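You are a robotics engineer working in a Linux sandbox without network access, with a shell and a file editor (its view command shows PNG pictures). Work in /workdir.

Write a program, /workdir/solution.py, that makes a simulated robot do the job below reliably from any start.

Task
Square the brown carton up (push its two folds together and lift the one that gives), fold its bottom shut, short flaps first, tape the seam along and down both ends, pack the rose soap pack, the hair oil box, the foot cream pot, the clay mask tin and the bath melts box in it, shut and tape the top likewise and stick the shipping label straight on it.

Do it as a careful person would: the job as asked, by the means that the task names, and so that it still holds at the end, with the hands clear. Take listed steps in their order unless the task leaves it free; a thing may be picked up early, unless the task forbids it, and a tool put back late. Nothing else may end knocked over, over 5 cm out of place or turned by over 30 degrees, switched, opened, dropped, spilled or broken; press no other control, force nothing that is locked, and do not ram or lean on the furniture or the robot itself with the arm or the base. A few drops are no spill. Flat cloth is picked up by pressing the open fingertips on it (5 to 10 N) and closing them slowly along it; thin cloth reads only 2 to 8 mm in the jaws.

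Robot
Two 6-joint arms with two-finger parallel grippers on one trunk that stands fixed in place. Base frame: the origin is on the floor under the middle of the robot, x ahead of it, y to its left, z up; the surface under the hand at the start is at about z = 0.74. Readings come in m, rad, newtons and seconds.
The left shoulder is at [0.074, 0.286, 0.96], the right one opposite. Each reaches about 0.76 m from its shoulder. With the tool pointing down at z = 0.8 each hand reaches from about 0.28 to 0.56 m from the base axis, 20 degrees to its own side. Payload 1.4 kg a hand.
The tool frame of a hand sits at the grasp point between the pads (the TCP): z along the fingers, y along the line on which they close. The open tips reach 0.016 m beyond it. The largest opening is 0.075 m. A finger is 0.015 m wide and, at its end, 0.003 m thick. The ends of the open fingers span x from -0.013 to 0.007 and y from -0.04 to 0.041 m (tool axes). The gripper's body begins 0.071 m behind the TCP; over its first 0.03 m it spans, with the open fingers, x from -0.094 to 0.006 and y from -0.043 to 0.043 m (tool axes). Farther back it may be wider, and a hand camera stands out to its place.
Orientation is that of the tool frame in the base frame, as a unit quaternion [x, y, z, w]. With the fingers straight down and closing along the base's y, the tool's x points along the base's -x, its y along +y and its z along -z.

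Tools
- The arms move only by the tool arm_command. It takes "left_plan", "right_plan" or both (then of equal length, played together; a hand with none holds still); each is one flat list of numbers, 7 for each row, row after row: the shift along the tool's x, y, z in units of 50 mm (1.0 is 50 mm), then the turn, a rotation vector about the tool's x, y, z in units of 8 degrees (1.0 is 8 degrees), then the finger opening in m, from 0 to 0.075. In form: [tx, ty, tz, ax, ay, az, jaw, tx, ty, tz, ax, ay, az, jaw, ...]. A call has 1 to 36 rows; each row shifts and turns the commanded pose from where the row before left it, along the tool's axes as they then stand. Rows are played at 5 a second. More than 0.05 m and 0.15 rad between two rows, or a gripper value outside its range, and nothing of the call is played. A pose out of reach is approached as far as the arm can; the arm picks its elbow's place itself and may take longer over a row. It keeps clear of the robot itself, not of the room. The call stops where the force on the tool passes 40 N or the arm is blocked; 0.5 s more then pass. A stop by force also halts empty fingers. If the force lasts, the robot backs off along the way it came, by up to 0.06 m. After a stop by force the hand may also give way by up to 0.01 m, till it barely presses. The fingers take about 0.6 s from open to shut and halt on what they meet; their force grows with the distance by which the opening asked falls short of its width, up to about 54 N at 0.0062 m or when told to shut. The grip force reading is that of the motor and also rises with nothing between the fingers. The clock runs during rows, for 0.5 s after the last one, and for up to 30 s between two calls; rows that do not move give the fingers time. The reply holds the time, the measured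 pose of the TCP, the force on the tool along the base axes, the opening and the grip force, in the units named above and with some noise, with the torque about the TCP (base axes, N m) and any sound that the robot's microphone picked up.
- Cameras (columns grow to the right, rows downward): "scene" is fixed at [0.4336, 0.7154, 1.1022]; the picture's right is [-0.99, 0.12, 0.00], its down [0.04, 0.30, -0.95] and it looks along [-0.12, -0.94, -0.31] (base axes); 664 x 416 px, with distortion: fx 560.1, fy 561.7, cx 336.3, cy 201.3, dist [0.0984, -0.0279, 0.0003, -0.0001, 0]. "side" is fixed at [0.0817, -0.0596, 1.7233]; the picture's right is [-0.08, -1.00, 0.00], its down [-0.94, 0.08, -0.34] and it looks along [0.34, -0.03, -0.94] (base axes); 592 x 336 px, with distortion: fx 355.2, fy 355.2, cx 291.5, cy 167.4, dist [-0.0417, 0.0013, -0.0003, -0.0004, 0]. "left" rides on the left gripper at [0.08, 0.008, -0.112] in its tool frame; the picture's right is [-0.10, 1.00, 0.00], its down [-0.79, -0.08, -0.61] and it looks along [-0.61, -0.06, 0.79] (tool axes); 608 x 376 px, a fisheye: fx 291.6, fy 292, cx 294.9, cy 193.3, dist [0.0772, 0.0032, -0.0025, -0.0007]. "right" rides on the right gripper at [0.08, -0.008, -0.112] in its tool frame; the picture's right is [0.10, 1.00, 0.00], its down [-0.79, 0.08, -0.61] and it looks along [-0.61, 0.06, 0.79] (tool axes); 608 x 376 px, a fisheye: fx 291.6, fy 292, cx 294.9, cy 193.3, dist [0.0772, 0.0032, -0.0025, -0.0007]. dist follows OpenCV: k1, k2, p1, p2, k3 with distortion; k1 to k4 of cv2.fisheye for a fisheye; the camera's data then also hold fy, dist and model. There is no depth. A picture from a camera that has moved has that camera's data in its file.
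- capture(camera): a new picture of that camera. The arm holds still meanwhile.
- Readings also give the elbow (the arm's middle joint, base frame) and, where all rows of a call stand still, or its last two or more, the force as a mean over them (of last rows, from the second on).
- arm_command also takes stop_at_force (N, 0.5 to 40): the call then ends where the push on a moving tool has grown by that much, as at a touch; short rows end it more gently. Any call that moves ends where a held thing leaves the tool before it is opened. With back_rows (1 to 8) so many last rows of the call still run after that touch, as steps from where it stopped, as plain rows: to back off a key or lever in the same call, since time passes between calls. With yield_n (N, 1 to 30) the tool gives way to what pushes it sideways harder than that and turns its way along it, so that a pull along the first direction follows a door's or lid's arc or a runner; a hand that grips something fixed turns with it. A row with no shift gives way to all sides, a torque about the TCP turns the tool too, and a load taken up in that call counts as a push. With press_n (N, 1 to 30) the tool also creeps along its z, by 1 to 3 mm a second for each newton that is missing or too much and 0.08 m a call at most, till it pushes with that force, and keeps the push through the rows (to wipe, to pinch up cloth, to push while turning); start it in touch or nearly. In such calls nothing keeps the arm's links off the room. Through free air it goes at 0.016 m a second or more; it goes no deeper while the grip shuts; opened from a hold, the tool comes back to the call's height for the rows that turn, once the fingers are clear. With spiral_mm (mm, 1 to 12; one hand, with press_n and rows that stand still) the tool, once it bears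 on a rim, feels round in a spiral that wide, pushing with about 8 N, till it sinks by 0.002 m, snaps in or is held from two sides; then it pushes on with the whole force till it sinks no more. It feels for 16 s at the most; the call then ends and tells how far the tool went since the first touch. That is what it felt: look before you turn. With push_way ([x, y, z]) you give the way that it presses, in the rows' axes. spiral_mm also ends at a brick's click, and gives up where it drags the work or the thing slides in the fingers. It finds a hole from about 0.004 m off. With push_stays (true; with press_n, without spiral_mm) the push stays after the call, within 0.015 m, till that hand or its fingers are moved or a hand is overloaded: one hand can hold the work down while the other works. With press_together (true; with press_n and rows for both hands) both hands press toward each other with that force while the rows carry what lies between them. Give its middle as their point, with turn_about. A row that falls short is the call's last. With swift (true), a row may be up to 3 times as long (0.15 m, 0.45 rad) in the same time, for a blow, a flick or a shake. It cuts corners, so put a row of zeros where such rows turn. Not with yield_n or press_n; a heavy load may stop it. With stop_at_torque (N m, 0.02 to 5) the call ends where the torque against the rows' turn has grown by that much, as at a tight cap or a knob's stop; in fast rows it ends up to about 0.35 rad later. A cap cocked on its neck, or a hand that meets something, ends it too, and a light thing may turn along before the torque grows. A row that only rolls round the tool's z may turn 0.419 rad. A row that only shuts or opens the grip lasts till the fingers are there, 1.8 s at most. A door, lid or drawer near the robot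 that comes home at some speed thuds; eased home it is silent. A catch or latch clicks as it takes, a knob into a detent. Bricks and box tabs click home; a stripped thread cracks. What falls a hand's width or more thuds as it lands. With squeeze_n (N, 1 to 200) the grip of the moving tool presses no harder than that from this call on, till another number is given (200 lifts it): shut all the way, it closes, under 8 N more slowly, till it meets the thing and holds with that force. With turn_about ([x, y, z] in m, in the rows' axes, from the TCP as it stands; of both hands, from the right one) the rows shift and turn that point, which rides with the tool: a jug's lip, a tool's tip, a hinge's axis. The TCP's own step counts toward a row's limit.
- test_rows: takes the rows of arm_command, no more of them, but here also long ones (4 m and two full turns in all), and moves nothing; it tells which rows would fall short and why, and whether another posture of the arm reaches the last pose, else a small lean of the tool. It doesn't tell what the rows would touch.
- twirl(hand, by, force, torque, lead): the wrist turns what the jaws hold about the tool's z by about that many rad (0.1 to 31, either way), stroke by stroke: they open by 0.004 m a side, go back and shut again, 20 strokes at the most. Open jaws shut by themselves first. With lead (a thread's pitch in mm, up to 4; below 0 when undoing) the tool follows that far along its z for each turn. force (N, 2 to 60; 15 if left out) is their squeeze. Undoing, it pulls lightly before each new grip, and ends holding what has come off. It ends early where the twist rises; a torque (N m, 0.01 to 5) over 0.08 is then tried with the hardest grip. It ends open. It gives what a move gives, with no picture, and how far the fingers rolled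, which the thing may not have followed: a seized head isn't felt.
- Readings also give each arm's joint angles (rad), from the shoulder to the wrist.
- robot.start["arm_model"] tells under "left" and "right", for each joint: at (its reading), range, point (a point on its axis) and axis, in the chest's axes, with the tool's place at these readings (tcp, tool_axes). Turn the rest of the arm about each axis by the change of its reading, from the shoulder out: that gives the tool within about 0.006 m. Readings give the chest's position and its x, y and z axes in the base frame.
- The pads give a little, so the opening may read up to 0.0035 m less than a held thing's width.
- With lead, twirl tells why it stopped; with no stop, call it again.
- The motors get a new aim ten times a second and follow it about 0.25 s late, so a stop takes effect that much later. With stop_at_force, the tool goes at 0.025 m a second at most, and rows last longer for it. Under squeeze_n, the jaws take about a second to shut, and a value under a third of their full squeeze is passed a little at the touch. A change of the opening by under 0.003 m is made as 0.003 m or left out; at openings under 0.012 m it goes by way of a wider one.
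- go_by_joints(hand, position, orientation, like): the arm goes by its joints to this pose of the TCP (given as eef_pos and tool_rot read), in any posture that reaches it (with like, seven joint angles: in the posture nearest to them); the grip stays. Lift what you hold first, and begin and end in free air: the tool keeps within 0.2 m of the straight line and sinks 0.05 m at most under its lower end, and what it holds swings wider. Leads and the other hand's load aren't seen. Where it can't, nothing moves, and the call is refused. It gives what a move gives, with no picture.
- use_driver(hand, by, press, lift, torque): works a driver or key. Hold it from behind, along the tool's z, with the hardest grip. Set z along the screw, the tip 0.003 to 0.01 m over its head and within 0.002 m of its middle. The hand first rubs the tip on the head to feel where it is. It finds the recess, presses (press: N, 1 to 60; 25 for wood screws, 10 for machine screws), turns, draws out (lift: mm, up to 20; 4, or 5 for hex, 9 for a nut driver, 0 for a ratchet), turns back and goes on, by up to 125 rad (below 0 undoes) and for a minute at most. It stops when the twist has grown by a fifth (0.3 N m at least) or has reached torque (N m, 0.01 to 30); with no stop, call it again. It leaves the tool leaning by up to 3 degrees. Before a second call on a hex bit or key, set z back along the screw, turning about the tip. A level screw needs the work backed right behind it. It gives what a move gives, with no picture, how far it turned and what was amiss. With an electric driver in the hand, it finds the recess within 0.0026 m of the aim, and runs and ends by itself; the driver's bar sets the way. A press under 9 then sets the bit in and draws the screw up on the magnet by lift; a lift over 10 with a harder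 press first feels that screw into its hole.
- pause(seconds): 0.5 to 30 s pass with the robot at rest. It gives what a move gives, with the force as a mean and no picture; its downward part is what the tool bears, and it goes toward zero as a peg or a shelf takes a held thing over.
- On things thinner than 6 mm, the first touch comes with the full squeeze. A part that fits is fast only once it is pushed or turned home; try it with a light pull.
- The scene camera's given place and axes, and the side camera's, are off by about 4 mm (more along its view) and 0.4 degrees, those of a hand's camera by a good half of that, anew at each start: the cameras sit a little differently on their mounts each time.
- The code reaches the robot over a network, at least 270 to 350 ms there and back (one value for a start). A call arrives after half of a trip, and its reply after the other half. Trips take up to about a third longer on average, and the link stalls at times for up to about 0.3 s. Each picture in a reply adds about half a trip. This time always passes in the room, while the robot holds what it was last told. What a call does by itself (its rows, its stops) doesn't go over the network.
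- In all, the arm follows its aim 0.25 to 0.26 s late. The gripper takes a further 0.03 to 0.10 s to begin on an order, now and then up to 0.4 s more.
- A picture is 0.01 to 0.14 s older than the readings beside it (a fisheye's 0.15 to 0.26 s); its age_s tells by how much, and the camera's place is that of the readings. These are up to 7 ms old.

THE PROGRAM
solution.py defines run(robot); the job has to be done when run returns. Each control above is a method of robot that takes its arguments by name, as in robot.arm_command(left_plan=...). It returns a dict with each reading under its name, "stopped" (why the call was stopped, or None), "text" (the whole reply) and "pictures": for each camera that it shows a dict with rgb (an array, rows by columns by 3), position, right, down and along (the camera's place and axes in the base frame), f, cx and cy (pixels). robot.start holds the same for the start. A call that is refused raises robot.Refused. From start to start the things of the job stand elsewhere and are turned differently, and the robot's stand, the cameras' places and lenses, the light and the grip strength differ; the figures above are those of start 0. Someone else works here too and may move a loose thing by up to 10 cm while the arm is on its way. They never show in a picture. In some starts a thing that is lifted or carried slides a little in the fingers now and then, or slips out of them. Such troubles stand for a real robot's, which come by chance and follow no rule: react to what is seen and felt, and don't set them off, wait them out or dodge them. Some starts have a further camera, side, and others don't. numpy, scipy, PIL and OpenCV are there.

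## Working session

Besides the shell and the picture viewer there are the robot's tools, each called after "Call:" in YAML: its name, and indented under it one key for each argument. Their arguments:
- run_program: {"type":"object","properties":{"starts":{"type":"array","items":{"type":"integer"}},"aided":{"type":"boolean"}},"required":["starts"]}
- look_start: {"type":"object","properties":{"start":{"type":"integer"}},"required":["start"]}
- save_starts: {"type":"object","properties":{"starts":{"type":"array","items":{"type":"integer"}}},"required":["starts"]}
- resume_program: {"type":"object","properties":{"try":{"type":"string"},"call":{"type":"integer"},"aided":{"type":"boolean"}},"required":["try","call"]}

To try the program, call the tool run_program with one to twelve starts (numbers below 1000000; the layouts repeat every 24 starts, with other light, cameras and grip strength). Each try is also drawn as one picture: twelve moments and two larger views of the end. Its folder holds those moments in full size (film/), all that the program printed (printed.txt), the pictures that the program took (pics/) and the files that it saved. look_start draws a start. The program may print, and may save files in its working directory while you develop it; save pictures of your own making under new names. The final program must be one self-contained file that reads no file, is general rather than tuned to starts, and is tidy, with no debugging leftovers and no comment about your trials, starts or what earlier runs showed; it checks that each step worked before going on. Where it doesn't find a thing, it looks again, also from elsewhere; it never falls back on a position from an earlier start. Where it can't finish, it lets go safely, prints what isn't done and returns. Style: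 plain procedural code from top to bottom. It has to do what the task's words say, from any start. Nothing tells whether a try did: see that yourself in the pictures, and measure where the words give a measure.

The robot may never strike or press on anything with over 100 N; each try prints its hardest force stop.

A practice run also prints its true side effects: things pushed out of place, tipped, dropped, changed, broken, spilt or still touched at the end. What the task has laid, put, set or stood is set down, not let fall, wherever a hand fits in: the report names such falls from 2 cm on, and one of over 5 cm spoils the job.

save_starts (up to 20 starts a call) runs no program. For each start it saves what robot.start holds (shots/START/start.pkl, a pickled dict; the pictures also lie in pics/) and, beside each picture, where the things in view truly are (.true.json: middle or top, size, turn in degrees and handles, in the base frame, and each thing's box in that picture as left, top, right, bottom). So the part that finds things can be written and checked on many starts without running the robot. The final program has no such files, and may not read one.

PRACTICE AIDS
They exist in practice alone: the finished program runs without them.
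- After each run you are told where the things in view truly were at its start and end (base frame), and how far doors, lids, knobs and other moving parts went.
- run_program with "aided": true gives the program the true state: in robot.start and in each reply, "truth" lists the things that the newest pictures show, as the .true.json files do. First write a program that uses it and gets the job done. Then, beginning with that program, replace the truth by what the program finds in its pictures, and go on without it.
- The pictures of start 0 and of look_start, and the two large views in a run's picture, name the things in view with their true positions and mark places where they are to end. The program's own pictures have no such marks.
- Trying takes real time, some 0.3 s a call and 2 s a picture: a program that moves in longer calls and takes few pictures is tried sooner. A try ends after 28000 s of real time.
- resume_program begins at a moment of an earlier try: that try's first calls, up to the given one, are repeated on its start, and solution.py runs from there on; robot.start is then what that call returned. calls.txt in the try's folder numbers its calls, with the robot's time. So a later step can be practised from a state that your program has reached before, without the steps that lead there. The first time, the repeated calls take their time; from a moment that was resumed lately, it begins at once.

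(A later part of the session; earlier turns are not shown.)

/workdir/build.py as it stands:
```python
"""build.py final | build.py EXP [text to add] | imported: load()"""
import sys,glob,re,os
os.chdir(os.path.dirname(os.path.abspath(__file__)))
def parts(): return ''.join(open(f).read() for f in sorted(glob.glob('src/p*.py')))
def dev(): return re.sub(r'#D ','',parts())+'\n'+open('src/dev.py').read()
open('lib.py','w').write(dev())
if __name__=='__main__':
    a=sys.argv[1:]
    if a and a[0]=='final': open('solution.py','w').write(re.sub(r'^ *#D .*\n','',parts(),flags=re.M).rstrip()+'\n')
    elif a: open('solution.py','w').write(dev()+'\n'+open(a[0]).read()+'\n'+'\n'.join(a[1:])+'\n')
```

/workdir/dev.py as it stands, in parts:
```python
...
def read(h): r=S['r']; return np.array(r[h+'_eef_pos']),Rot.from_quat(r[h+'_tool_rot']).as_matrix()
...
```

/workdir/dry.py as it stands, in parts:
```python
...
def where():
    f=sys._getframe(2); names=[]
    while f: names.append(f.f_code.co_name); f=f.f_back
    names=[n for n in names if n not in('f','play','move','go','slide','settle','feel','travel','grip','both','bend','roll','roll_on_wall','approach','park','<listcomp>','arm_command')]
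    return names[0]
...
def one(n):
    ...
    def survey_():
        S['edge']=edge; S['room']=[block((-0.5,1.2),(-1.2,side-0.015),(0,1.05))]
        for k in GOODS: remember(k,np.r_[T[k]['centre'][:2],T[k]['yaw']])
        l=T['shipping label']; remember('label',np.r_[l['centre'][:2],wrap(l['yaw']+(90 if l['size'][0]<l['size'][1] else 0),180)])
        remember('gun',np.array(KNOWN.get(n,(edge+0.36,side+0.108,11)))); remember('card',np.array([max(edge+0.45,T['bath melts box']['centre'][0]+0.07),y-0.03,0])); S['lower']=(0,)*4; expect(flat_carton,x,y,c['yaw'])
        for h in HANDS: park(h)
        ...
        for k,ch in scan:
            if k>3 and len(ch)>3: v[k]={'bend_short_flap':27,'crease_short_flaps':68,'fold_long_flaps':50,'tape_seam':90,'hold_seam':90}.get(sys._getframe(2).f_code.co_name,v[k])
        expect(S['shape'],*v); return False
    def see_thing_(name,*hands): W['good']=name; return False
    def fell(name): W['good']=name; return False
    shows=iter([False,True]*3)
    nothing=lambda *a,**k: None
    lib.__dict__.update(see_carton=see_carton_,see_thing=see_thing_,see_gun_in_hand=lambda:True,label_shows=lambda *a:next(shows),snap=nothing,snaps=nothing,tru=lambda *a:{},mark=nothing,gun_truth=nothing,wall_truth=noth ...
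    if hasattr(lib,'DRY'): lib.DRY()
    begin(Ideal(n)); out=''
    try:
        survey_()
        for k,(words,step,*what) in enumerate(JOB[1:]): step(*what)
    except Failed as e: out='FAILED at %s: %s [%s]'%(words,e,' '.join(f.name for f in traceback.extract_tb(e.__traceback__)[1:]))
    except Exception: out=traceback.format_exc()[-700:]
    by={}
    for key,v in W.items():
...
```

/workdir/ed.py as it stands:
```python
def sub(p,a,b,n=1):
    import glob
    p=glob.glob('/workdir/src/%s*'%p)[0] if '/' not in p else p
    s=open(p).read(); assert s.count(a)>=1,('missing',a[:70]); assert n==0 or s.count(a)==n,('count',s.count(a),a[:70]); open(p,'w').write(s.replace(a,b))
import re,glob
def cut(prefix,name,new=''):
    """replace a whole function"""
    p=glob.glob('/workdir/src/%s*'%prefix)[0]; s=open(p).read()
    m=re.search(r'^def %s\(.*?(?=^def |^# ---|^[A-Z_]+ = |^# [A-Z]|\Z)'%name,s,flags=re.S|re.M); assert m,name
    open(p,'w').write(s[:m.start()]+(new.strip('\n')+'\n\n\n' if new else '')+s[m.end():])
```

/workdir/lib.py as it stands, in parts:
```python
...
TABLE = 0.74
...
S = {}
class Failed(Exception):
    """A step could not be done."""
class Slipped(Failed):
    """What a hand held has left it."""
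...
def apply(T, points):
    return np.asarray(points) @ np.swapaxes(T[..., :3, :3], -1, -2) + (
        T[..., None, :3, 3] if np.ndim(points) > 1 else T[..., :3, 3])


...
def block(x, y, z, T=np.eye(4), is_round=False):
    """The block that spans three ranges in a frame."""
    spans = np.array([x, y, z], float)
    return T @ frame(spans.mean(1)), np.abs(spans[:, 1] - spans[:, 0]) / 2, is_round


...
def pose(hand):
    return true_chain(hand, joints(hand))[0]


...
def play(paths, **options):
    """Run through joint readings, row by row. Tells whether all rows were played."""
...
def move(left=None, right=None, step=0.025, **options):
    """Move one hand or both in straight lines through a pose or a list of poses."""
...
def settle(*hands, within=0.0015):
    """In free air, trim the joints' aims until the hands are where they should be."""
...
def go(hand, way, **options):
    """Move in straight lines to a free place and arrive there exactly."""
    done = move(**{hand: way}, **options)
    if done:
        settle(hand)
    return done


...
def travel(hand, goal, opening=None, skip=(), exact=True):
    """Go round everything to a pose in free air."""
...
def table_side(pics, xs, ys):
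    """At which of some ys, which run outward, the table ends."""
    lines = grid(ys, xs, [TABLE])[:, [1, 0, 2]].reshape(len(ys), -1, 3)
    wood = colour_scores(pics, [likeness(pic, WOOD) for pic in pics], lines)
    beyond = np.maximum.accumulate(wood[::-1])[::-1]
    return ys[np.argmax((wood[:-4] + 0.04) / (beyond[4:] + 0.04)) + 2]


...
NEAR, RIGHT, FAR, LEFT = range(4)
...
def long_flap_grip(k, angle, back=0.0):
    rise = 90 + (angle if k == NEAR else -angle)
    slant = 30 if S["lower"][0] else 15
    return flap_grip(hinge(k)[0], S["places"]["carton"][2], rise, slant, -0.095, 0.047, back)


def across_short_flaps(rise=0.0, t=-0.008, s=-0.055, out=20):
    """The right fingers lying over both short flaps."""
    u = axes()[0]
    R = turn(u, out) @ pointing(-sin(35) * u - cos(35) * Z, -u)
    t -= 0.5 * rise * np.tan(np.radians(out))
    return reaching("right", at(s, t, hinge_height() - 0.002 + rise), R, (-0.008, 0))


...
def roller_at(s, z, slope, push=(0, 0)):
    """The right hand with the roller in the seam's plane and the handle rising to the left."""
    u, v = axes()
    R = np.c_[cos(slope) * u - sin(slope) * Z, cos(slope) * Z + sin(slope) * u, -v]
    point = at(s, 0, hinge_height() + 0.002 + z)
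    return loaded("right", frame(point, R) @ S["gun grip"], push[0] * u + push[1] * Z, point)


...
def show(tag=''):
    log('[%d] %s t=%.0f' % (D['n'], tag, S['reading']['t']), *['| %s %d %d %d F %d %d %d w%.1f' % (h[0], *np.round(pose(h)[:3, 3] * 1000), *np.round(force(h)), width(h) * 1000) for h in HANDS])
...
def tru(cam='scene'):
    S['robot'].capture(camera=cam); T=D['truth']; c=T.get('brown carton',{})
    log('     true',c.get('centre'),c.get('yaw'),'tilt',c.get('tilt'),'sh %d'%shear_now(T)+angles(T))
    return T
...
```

```bash
cd /workdir; cat > e1.py <<'E'
from ed import sub,cut
sub('p7_','''    S["room"] = [block((-0.5, 1.2), (-1.2, side - 0.015), (0, 1.05))]
    S["left side"] = table_side(pics, edge + np.arange(0.02, 0.3, 0.01), np.arange(0.04, 0.45, 0.004))
''','''    S["left side"] = table_side(pics, edge + np.arange(0.02, 0.3, 0.01), np.arange(0.04, 0.45, 0.004))
    S["room"] = room_blocks(edge, side, S["left side"])
''')
sub('p6_','''def ring(x, y, z''','''def room_blocks(edge, right, left):
    """The shelf to the right of the table, and what may lie on the next table to its left."""
    return [block((-0.5, 1.2), (-1.2, right - 0.015), (0, 1.05)),
            block((edge + 0.05, 1.2), (left + 0.07, 1.2), (0, TABLE + 0.05))]


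def ring(x, y, z''')
sub('p9c','''    travel("right", across_short_flaps(0.09, s=-0.025), 0.0, exact=False)
    go("right", across_short_flaps(0.05))
    move(right=across_short_flaps(), step=0.015)
    settle("right")
    #D show("chord"); tru()
    move(left=long_flap_grip(FAR, 45))
''','''    travel("right", across_short_flaps(0.09, -0.003, -0.025, 8), 0.0, exact=False)
    go("right", across_short_flaps(0.05, -0.003, out=8))
    move(right=across_short_flaps(0, -0.003, out=8), step=0.015)
    settle("right")
    #D show("chord"); tru()
    move([long_flap_grip(FAR, 20), long_flap_grip(FAR, 45)],
         [across_short_flaps(0, -0.005, out=12), across_short_flaps()])
''')
sub('p3_','''            if "left the tool" in why:
                raise Slipped("a thing has slipped from the fingers")
            return False
''','''            if "left the tool" in why:
                raise Slipped("a thing has slipped from the fingers")
            if "its limit" in why and not persist:
                raise Failed("an arm is held up")
            return False
''')
sub('p3_','def play(paths, **options):','def play(paths, persist=False, **options):')
sub('p3_','''    return play(paths, **options)
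''','''    return play(paths, holds_gun(), **options)
''')
sub('p3_','''        if play({hand: path}):''','''        if play({hand: path}, persist=True):''')
sub('p3_','''            play(paths)
''','''            play(paths, persist=True)
''')
sub('p3_','''def rebase(hand):''','''def holds_gun():
    return S["load"] is not None and S["load"][0] == "gun"


def rebase(hand):''')
E
python3 e1.py; sed -i "s/S\['room'\]=\[block((-0.5,1.2),(-1.2,side-0.015),(0,1.05))\]/S['left side']=side+0.88; S['room']=room_blocks(edge,side,side+0.88)/" dry.py; python3 build.py; grep -n "as was asked\|limit" -r runs/095_start7/calls.txt | head -3; cat src/p9d_tape.py; time OMP_NUM_THREADS=1 python3 dry.py
```

```text
# ----------------------------------------------------------------------- taping
# The gun's frame lies in its roller: x points away from the handle and y to the roll's side.

GUN_GRIP = frame([-0.193, 0.0315, -0.008], pointing([sin(20), 0, -cos(20)], X))
ROLLER = 0.012
AT_WALL = HALF_LENGTH + BOARD + ROLLER
JOINT_LAG = np.radians([0.2, 0.3, 0.25, 0.9, 0.9, 0.3])


def gun_balls():
    return np.vstack([rod((-0.175, 0.0315, 0), (-0.28, 0.0315, 0), 0.018),
                      rod((0, 0, -0.018), (0, 0, 0.018), 0.012),
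                      *[np.vstack([rod((-0.02, 0.015, z), (-0.06, 0.03, z), 0.02),
                                   np.c_[ring(-0.103, 0.06, z, 0.035, 0.035), np.full(10, 0.02)]])
                        for z in (-0.01, 0.01)]])


def roller_at(s, z, slope, push=(0, 0)):
    """The right hand with the roller in the seam's plane and the handle rising to the left."""
    u, v = axes()
    R = np.c_[cos(slope) * u - sin(slope) * Z, cos(slope) * Z + sin(slope) * u, -v]
    point = at(s, 0, hinge_height() + 0.002 + z)
    return loaded("right", frame(point, R) @ S["gun grip"], push[0] * u + push[1] * Z, point)


def roller_place(push=(0, 0)):
    """Where the roller is: s, t and its height over the lid."""
    lid = flat(*S["places"]["carton"][:3], TABLE + hinge_height() + 0.002)
    return apply(inverse(lid), pushing_point("right", inverse(S["gun grip"])[:3, 3],
                                             push[0] * axes()[0] + push[1] * Z))


def handle_grip(place, over, rise=0.0):
    """The right hand on the lying gun's handle, for work with its camera over the roll."""
    T = flat(*place, GUN_HEIGHT + rise) @ GUN_GRIP
    if over:
        return T
    return reaching("right", apply(T, 0.016 * Z), T[:3, :3] @ turn(Z, 180))


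def swung(place, angle, nearer, left):
    """The gun's place when it is turned about its roll and shifted."""
    T = turned(flat(*place), apply(flat(*place), [-0.103, 0.06, 0]), Z, angle)
    return np.r_[T[:2, 3] + [-nearer, left], place[2] + angle]


def grip_gun(over):
    for _ in range(3):
        approach(lambda: {"right": handle_grip(S["places"]["gun"], over, 0.09)}, 0.06, "gun")
        T = handle_grip(S["places"]["gun"], over)
        go("right", [shifted(T, -0.05 * T[:3, 2]), T], step=0.015)
        grip("right", 0.0)
        if 0.017 < width("right") < 0.026:
            return
        let_gun_go()
    raise Failed("the tape gun cannot be gripped")


def let_gun_go():
    S["load"] = None
    carry("right")
    grip("right", 0.06)
    slide("right", -0.055 * S["aim"]["right"][:3, 2])


def shift_gun(goal):
    """Slide the gun over the table to another place."""
    S.setdefault("gun's own place", S["places"]["gun"])
    grip_gun(False)
    go("right", flat(*goal, 0.001) @ inverse(flat(*S["places"]["gun"])) @ S["aim"]["right"], step=0.012)
    remember("gun", goal)
    let_gun_go()


def gun_shift():
    """The least turn and shift after which the wrist can take the gun the right way round."""
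    def taking(*how):
        place = swung(S["places"]["gun"], *how)
        return [handle_grip(place, True, rise) for rise in (0, 0.12)] + [handle_grip(place, False)]

    def has_room(how):
        T = flat(*swung(S["places"]["gun"], *how), GUN_HEIGHT)
        return (apply(T, [-0.11, 0.05, 0])[0] > S["edge"] + 0.06
                and block_gap(put(T, gun_balls()), all_but("gun")) > 0.04)

    options = grid(range(0, 71, 5), [0, 0.03, 0.06, 0.09], [0, 0.025, 0.05, 0.075, 0.1])
    options = [how for how in options if not any(how) or has_room(how)]
    return choose("right", taking, sorted(options, key=lambda how: how @ [1, 300, 400]),
                  0.06, ("gun", "table", "arm"), 0.012)[0]


def ready_gun():
    look_at("right", apply(flat(*S["places"]["gun"], TABLE), [-0.13, 0.04, 0]))
    see_thing("gun", "right")
    how = gun_shift()
    if any(how):
        shift_gun(swung(S["places"]["gun"], *np.add(how, [3, 0, 0.004])))


def carry_gun(hold):
    S["gun grip"], S["load"] = hold, ("gun", "right", hold)
    carry("right", put(inverse(hold), gun_balls()), 3.9, apply(inverse(hold), [-0.12, 0.05, 0]))


def see_gun_in_hand():
    """Find how the gun sits in the fingers. Tells whether it is still there."""
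    def shape(*slip):
        middle = frame(GUN_GRIP[:3, 3])
        T = pose("right") @ inverse(GUN_GRIP) @ middle @ nudge(np.array(slip)) @ inverse(middle)
        return moved(T @ frame(-GUN_HEIGHT * Z), gun_blocks(0, 0, 0))

    S["held"]["right"] = None
    pics = snaps(*HANDS)
    slip, share = max((fit(pics, shape, [0, 0, 0, 0, droop, 0], [0.008, 0.001, 0.005, 1.5, 6, 1.5],
                           all_but(), (12, 8, 5, 3, 2.5))[:2] for droop in (0, 8, -8)),
                      key=lambda each: each[1])
    carry_gun(inverse(shape(*slip)[2][0]) @ pose("right"))
    #D log("   in hand", slip, "%.2f" % share)
    return share > 0.25 and width("right") > 0.015


def take_gun():
    grip_gun(True)
    S.setdefault("gun's own place", S["places"]["gun"])
    del S["things"]["gun"]
    carry_gun(GUN_GRIP)
    slide("right", 0.1 * Z)
    travel("right", roller_at(0.17, 0.02, 90))
    if not see_gun_in_hand():
        raise Failed("the tape gun does not sit right in the hand")


def put_gun_down(place):
    T = flat(*place, GUN_HEIGHT) @ S["gun grip"]
    travel("right", shifted(T, 0.09 * Z))
    go("right", shifted(T, 0.012 * Z))
    move(right=T, step=0.004)
    carry("right", S["held"]["right"])
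    move(right=shifted(T, -0.001 * Z), step=0.004)
    #D show("laid")
    remember("gun", place)
    let_gun_go()


def roll(way, drift, aside=0.0):
    """Lead the roller through (s, z, slope, push to the right, push up), making up for its drift."""
    for s, z, slope, *push in way:
        for _ in range(3):
            T = flat(0, 0, S["places"]["carton"][2])
            goal = shifted(roller_at(s, z, slope, push), apply(T, drift + aside * Y))
            before, after = joints_for("right", np.array([S["aim"]["right"], goal]))[0]
            S["trim"]["right"] = (S["trim"]["right"] + 2 * (after - before)).clip(-JOINT_LAG, JOINT_LAG)
            done = move(right=goal, step=0.008)
            miss = ([s, aside, z] - roller_place(push)) * [push[0] == 0, 1, push[1] == 0]
            drift[:] = np.clip(drift + 0.6 * done * miss.clip(-0.01, 0.01), -0.015, 0.015)
            #D log("   [%d] roll" % D["n"], int(s * 1000), int(z * 1000), int(slope), *push, "at", *np.round(1000 * roller_place(push)).astype(int), "dr", *np.round(1000 * drift).astype(int), "F", *np.round(force("right") @ T[:3, :3]).astype(int), "r", heard("rip"))
            if any(push) or np.abs(miss).max() < 0.004:
                break


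def roll_on_wall(way, spots, drift, aside=0.0):
    """Press the roller on the right (way 1) or left (-1) wall at (z, slope, push)."""
    roll([(way * AT_WALL, z, slope, -way * push, 0) for z, slope, push in spots], drift, aside)


def follow_wall(way, push):
    """Take from the roller how far along the seam the carton stands."""
    s = roller_place((-way * push, 0))[0] - way * AT_WALL
    #D log("   wall is off by %.1f" % (1000 * s))
    values = S["places"]["carton"]
    expect(standing, *at(s, 0, 0)[:2], *values[2:])


def heard(sound):
    """How often a sound has been heard. Tape rips off the roll as it sticks, and snaps as it is cut."""
    return "".join(S["heard"]).count(sound)


def tape_leg():
    """How far down the end walls the roller goes: not as far as the tape of the other seam."""
    return 0.044 if S["lower"][0] else 0.056


def lid_holder(s, along, across, twist, rise=0.0, push=None):
    """The shut left fingers on the far long flap, leaning away from the seam."""
    u, v = axes()
    z = along * u - across * v - Z
    return touch("left", at(s, 0.056, hinge_height() + 0.002 + rise),
                 turn(z, twist) @ pointing(z, -Z), (0.007, 0), push)


def choose_holder():
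    """The gun's slope at the left end, and the way to hold the lid that leaves it most room."""
    options = grid([-0.02, -0.05, -0.085], [0.8, 1.3], [0.6, 1.0, 1.4], [0, -25, -50])
    q, room = joints_for("left", np.array([lid_holder(*how) for how in options]))
    left, found = arm_balls("left", q, 0.0), []
    for slope in (33, 24, 15):
        poses = np.array([roller_at(s, z, slope) for s, z in ((-0.085, 0.012), (-0.125, 0.012), (-0.125, -0.05))]
                         + [roller_at(-0.115, -0.05, 54)])
        right, spare = joints_for("right", poses)
        arm, laden = (arm_balls("right", right, with_load=load).reshape(-1, 4) for load in (False, True))
        score = np.min([0.2 * room, ball_gap(left, laden), ball_gap(left, arm) - 0.02], 0)
        score = np.minimum(score, min(0.2 * spare.min(), block_gap(arm, ROBOT_FRAME) + 0.015, 0.025))
        found.append((score.max(), slope, options[score.argmax()]))
    #D log("holder", [(round(float(a), 3), b, c) for a, b, c in found])
    return max(found, key=lambda each: each[0] + 0.0003 * each[1])[1:]


def hold_lid(how):
    """Press on the lid, and keep the fingertips from dragging the carton along."""
    travel("left", lid_holder(*how, 0.03), 0.0, exact=False)
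    go("left", lid_holder(*how, 0.008))
    tip, shift = np.array([0.007, 0, 0.016]), np.zeros(3)
    for push in (6, 12, 18, 24, 24):
        move(left=shifted(lid_holder(*how, 0, -push * Z), shift), step=0.01)
        miss = apply(lid_holder(*how), tip) - pushing_point("left", tip, -0.8 * push * Z)
        shift += miss.clip(-0.006, 0.006) * [0.8, 0.8, 0]
        #D log("   held", push, np.round(1000 * miss @ turn(Z, S["places"]["carton"][2])), np.round(force("left"))); wall_truth()


def tape_right_wall(drift):
    """Start the tape low on the right wall and roll it up and over the edge."""
    low, before = -tape_leg(), heard("rip")
    go("right", [roller_at(AT_WALL + 0.03, -0.02, 97), roller_at(AT_WALL + 0.015, low, 97)])
    move(left=astride_seam(0, 29), step=0.012)
    for aside, push in ((0, 5.5), (0.007, 7), (-0.007, 7)):
        roll([(AT_WALL + 0.008, low, 97, 0, 0), (AT_WALL + 0.002, low, 97, 0, 0)], drift, aside)
        roll_on_wall(1, [(low, 97, 3)] + [(z, 97, push) for z in np.linspace(low, -0.008, 5)], drift, aside)
        roll_on_wall(1, [(-0.008, 97, 3)], drift, aside)
        follow_wall(1, 3)
        if heard("rip") > before:
            roll_on_wall(1, [(0.001, 96, 2)], drift)
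            roll([(AT_WALL - 0.002, 0.016, 94, 0, 0), (0.086, 0.017, 90, 0, 0), (0.086, ROLLER, 90, 0, -3)], drift)
            return
        roll([(AT_WALL + 0.008, -0.008, 97, 0, 0)], drift)
    move(right=roller_at(AT_WALL + 0.03, 0.03, 90))
    raise Failed("the tape does not stick")


def tape_left_wall(slope, drift):
    """Roll the tape over the left edge and down the wall. Tells whether it has stuck there."""
    low = -tape_leg()
    roll([(s, ROLLER, slope, 0, -push) for s, push in ((-0.092, 6), (-0.1, 5))], drift)
    roll([(-AT_WALL - 0.004, 0.01, slope, 0, 0), (-AT_WALL - 0.004, -0.014, slope, 0, 0)], drift)
    roll_on_wall(-1, [(-0.014, slope, 3)], drift)
    follow_wall(-1, 3)
    roll_on_wall(-1, [(-0.014, slope, 5.5), (-0.022, slope, 5.5)], drift)
    before = heard("rip")
    roll_on_wall(-1, [(z, slope, 5.5) for z in np.linspace(-0.03, low, 3)], drift)
    for aside in (-0.008, 0.008):
        if heard("rip") == before:
            follow_wall(-1, 5.5)
            roll([(-AT_WALL - 0.004, low + 0.016, slope, 0, 0)], drift, aside)
            roll_on_wall(-1, [(low + rise, slope, 7) for rise in (0.016, 0.008, -0.003)], drift, aside)
    return heard("rip") > before


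def roll_on_lid(places, slopes, drift):
    for s, slope in zip(places, np.linspace(*slopes, len(places))):
        roll([(s, ROLLER, slope, 0, -6)], drift)
        if roller_place((0, -6))[2] < 0:
            move(right=roller_at(s, 0.06, slope))
            raise Failed("the roller has run off the lid")


def lay_tape():
    """Lay one strip from the right wall to the left one and cut it. Tells whether all of it has stuck."""
    drift = np.zeros(3)
    tape_right_wall(drift)
    cuts, rips = heard("snap"), heard("rip")
    roll_on_lid(np.linspace(0.086, 0.02, 6), (89, 78), drift)
    #D show("half"); wall_truth()
    slope, how = choose_holder()
    move(left=[astride_seam(0.01), astride_seam(0.04, s=-0.095)])
    park("left")
    roll_on_lid(np.linspace(0.01, -0.085, 10), (74, slope), drift)
    whole = heard("snap") == cuts and heard("rip") >= rips + 5
    #D mark("end"); wall_truth()
    hold_lid(how)
    whole &= tape_left_wall(slope, drift)
    cut_tape(drift)
    S["jaw"]["left"] = 0.01
    move(left=[lid_holder(*how, 0.005), shifted(lid_holder(*how, 0.02), -0.03 * lid_holder(*how)[:3, 2])])
    park("left")
    move(right=[roller_at(-AT_WALL - 0.014, 0.0, 45), roller_at(-AT_WALL - 0.005, 0.1, 60)], step=0.012)
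    return whole


def cut_tape(drift):
    """Tip the gun forward till its blade cuts the tape, and take it off the wall."""
    before = heard("snap")
    for slope in (36, 44, 50, 55, 60, 65):
        if heard("snap") == before:
            roll_on_wall(-1, [(0.004 - tape_leg(), slope, 4)], drift)
    #D wall_truth()
    roll([(-AT_WALL - 0.012, 0.01 - tape_leg(), 45, 0, 0)], drift)


def tape_seam():
    before = S["places"]["carton"][:2]
    hold_seam()
    if astray() and np.linalg.norm(S["places"]["carton"][:2] - before) > 0.02:
        raise Failed("the carton has been moved")
    ready_gun()
    #D mark("ready")
    take_gun()
    whole = lay_tape()
    see_gun_in_hand()
    put_gun_down(S["places"]["gun"])
    #D log("   whole", whole); inspect_ends()
    look_at("left", at(0, 0, hinge_height()))
    see_flaps(("left",), near=(35, 91), far=(35, 91))
    if not whole or min(flap_angles()[[NEAR, FAR]]) < 78:
        raise Failed("the tape does not hold the seam")


def put_gun_back():
    see_thing("gun", "right")
    for _ in range(2):
        if np.linalg.norm((S["places"]["gun"] - S["gun's own place"]) * [1, 1, 0.002]) > 0.02:
            shift_gun(S["gun's own place"])
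            see_thing("gun", "right")


0 t=266 FAILED at tape the bottom: the roller has run off the lid [tape_seam lay_tape roll_on_lid] | crack_open l:cream0; stand_up lframe0; let_flap_go arms24; fold_short_flaps arms9; crease_short_flaps arms14
1 t=268 FAILED at tape the bottom: the roller has run off the lid [tape_seam lay_tape roll_on_lid] | fold_short_flaps arms9; crease_short_flaps arms14; grip_gun rspare8 rroom-2
2 t=307 FAILED at tape the bottom: the roller has run off the lid [tape_seam lay_tape roll_on_lid] | crack_open l:oil1; fold_short_flaps arms9; crease_short_flaps arms14
3 t=260 FAILED at tape the bottom: the roller has run off the lid [tape_seam lay_tape roll_on_lid] | let_flap_go arms24; fold_short_flaps arms9; crease_short_flaps arms14
4 t=321 FAILED at tape the bottom: the roller has run off the lid [tape_seam lay_tape roll_on_lid] | drag_good rspare11 r:label-3 l:label-9 lspare2; crack_open l:mask-2; lean_over l:mask1; fold_short_flaps arms9; crease_short_flaps arms14
5 t=266 FAILED at tape the bottom: the roller has run off the lid [tape_seam lay_tape roll_on_lid] | crack_open l:mask-2; lean_over l:mask-4; fold_short_flaps arms9; crease_short_flaps arms14
6 t=270 FAILED at tape the bottom: the roller has run off the lid [tape_seam lay_tape roll_on_lid] | fold_short_flaps arms9; crease_short_flaps arms14; grip_gun rspare8 rroom-2
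7 t=278 FAILED at tape the bottom: the roller has run off the lid [tape_seam lay_tape roll_on_lid] | crack_open l:cream-4; fold_short_flaps arms9; crease_short_flaps arms14
8 t=273 FAILED at tape the bottom: the roller has run off the lid [tape_seam lay_tape roll_on_lid] | lean_over l:mask-1; fold_short_flaps arms9; crease_short_flaps arms14
9 t=281 FAILED at tape the bottom: the roller has run off the lid [tape_seam lay_tape roll_on_lid] | fold_short_flaps arms9; crease_short_flaps arms14
10 t=264 FAILED at tape the bottom: the roller has run off the lid [tape_seam lay_tape roll_on_lid] | crack_open l:mask1; lean_over l:mask0; fold_short_flaps arms9; crease_short_flaps arms14
11 t=268 FAILED at tape the bottom: the roller has run off the lid [tape_seam lay_tape roll_on_lid] | crack_open rspare0 l:cream-5; lean_over rspare1; fold_short_flaps arms9; crease_short_flaps arms14
12 t=264 FAILED at tape the bottom: the roller has run off the lid [tape_seam lay_tape roll_on_lid] | fold_short_flaps arms9; crease_short_flaps arms14
13 t=341 FAILED at tape the bottom: the roller has run off the lid [tape_seam lay_tape roll_on_lid] | stand_up lframe-2; fold_short_flaps arms9; crease_short_flaps arms14
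14 t=264 FAILED at tape the bottom: the roller has run off the lid [tape_seam lay_tape roll_on_lid] | fold_short_flaps arms9; crease_short_flaps arms14
15 t=308 FAILED at tape the bottom: the roller has run off the lid [tape_seam lay_tape roll_on_lid] | drag_good lframe-5; lean_over l:label2; stand_up lframe-2; fold_short_flaps arms9; crease_short_flaps arms15
16 t=263 FAILED at tape the bottom: the roller has run off the lid [tape_seam lay_tape roll_on_lid] | fold_short_flaps arms9; crease_short_flaps arms14
17 t=314 FAILED at tape the bottom: the roller has run off the lid [tape_seam lay_tape roll_on_lid] | lay_good rspare11; lean_over l:soap-3; stand_up lframe-3; fold_short_flaps arms9; crease_short_flaps arms14
18 t=267 FAILED at tape the bottom: the roller has run off the lid [tape_seam lay_tape roll_on_lid] | fold_short_flaps arms9; crease_short_flaps arms14
19 t=320 FAILED at tape the bottom: the roller has run off the lid [tape_seam lay_tape roll_on_lid] | stand_up lspare8; fold_short_flaps arms15; crease_short_flaps arms21; grip_gun rspare10
20 t=279 FAILED at tape the bottom: the roller has run off the lid [tape_seam lay_tape roll_on_lid] | fold_short_flaps arms9; crease_short_flaps arms14; grip_gun rroom-1
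21 t=262 FAILED at tape the bottom: the roller has run off the lid [tape_seam lay_tape roll_on_lid] | crack_open l:mask0; fold_short_flaps arms9; crease_short_flaps arms14; grip_gun rroom-3
22 t=335 FAILED at tape the bottom: the roller has run off the lid [tape_seam lay_tape roll_on_lid] | fold_short_flaps arms9; crease_short_flaps arms14
23 t=300 FAILED at tape the bottom: the roller has run off the lid [tape_seam lay_tape roll_on_lid] | lay_good rspare8; crack_open rspare11 l:mask-7; lean_over l:mask-4; stand_up lspare0; fold_short_flaps arms23; fold_far_flap rspare10
real	2m53.883s
user	5m7.157s
sys	0m1.985s
```

```bash
cd /workdir; grep -rh "as was asked" runs/0[0-4]*/*.txt 2>/dev/null | head -2 | cut -c1-300; python3 - <<'E'
import re
s=open('dry.py').read()
s=s.replace("    if hasattr(lib,'DRY')","""    def roll_(way,drift,aside=0.0):
        for s_,z,slope,*push in way: move(right=roller_at(s_,z,slope),step=0.008)
    lib.__dict__.update(roll=roll_,pushing_point=lambda h,p,push:apply(pose(h),p))
    if hasattr(lib,'DRY')""").replace("'roll','roll_on_wall'","'roll','roll_','roll_on_wall'")
open('dry.py','w').write(s)
E
time OMP_NUM_THREADS=1 python3 dry.py | sed 's/fold_short_flaps arms[0-9]*; crease_short_flaps arms[0-9]*//'
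```

```text
   STOPPED stopped in row 2 (left hand): the force on the tool changed by as much as was asked; the commanded pose now lies on the row's line, as far along as the tool got
   STOPPED stopped in row 1 (right hand): the force on the tool changed by as much as was asked; the commanded pose now lies on the row's line, as far along as the tool got
0 t=970  | crack_open l:cream0; stand_up lframe0; let_flap_go arms24; ; grip_long_flap lframe-7; hold_lid lspare0; lay_tape lspare0; lay_label arms23
1 t=1056  | ; grip_gun rspare8 rroom-2; let_gun_go rroom-3; take_good lspare11 rspare7; pack_good rspare9; lay_label arms23
2 t=1071  | crack_open l:oil1; ; stand_up arms24 lframe-1; drag_good rspare4; lay_label arms23
3 t=986  | let_flap_go arms24; ; lay_label arms25
4 t=1085  | drag_good rspare11 r:label-3 l:label-9 lspare2; crack_open l:mask-2; lean_over l:mask1; ; stand_up arms24 lframe-1; take_good rspare9 r:label-4; hold_lid l:label0; lay_label arms23
5 t=962  | crack_open l:mask-2; lean_over l:mask-4; ; take_good l:label-1 rspare9; pack_good rspare11; lay_label arms23
6 t=1016  | ; grip_gun rspare8 rroom-2; let_gun_go rroom-3; take_good rspare10; lay_label arms24
7 t=1033  | crack_open l:cream-4; ; take_good rspare9; lay_label arms24
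8 t=990  | lean_over l:mask-1; ; take_good rspare7; pack_good rspare10; lay_label arms24
9 t=989  | ; take_good rspare8; lay_label arms24
10 t=983  | crack_open l:mask1; lean_over l:mask0; ; lay_label arms24
11 t=1000  | crack_open rspare0 l:cream-5; lean_over rspare1; ; take_good rspare7; pack_good rspare10; lay_label arms24
12 t=963  | ; take_good rspare9; pack_good rspare10; lay_label arms24
13 t=1082  | stand_up lframe-2; ; take_good rspare8; pack_good rspare10; hold_lid l:label-4; lay_label arms24
14 t=992  | ; take_good rspare9; lay_label arms23
15 t=992  | drag_good lframe-5; lean_over l:label2; stand_up lframe-2; ; lay_label arms24
16 t=1011  | ; take_good rspare6; pack_good rspare11; lay_label arms24
17 t=1056  | lay_good rspare11; lean_over l:soap-3; stand_up lframe-3; ; take_good rspare9; grip_long_flap lframe-9; hold_lid lspare2; lay_tape lspare4; lay_label arms23
18 t=952  | ; take_good rspare9; lay_label arms23
19 t=1063  | stand_up lspare8; ; grip_gun rspare10; lay_label arms24
20 t=1053  | ; grip_gun rroom-1; let_gun_go rroom-1; take_good rspare4; pack_good rspare5; tape_left_wall arms23; lay_label arms25
21 t=987  | crack_open l:mask0; ; grip_gun rroom-3; let_gun_go rroom-3; take_good rspare8; lay_label arms24
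22 t=1128  | ; take_good l:label-3 rspare6; lay_label arms23; shift_gun rspare6; let_gun_go rspare6; clear_hands rspare11
23 t=1114  | lay_good rspare8; crack_open rspare11 l:mask-7; lean_over l:mask-4; stand_up lspare0; fold_short_flaps arms19; fold_far_flap rspare10; lay_label arms23
real	6m47.790s
user	13m13.657s
sys	0m2.177s
```

```bash
cd /workdir; python3 build.py exp/full.py; cat exp/full.py
```

```text
whole=run
def run(robot):
    try: whole(robot)
    finally: save_pics()
```

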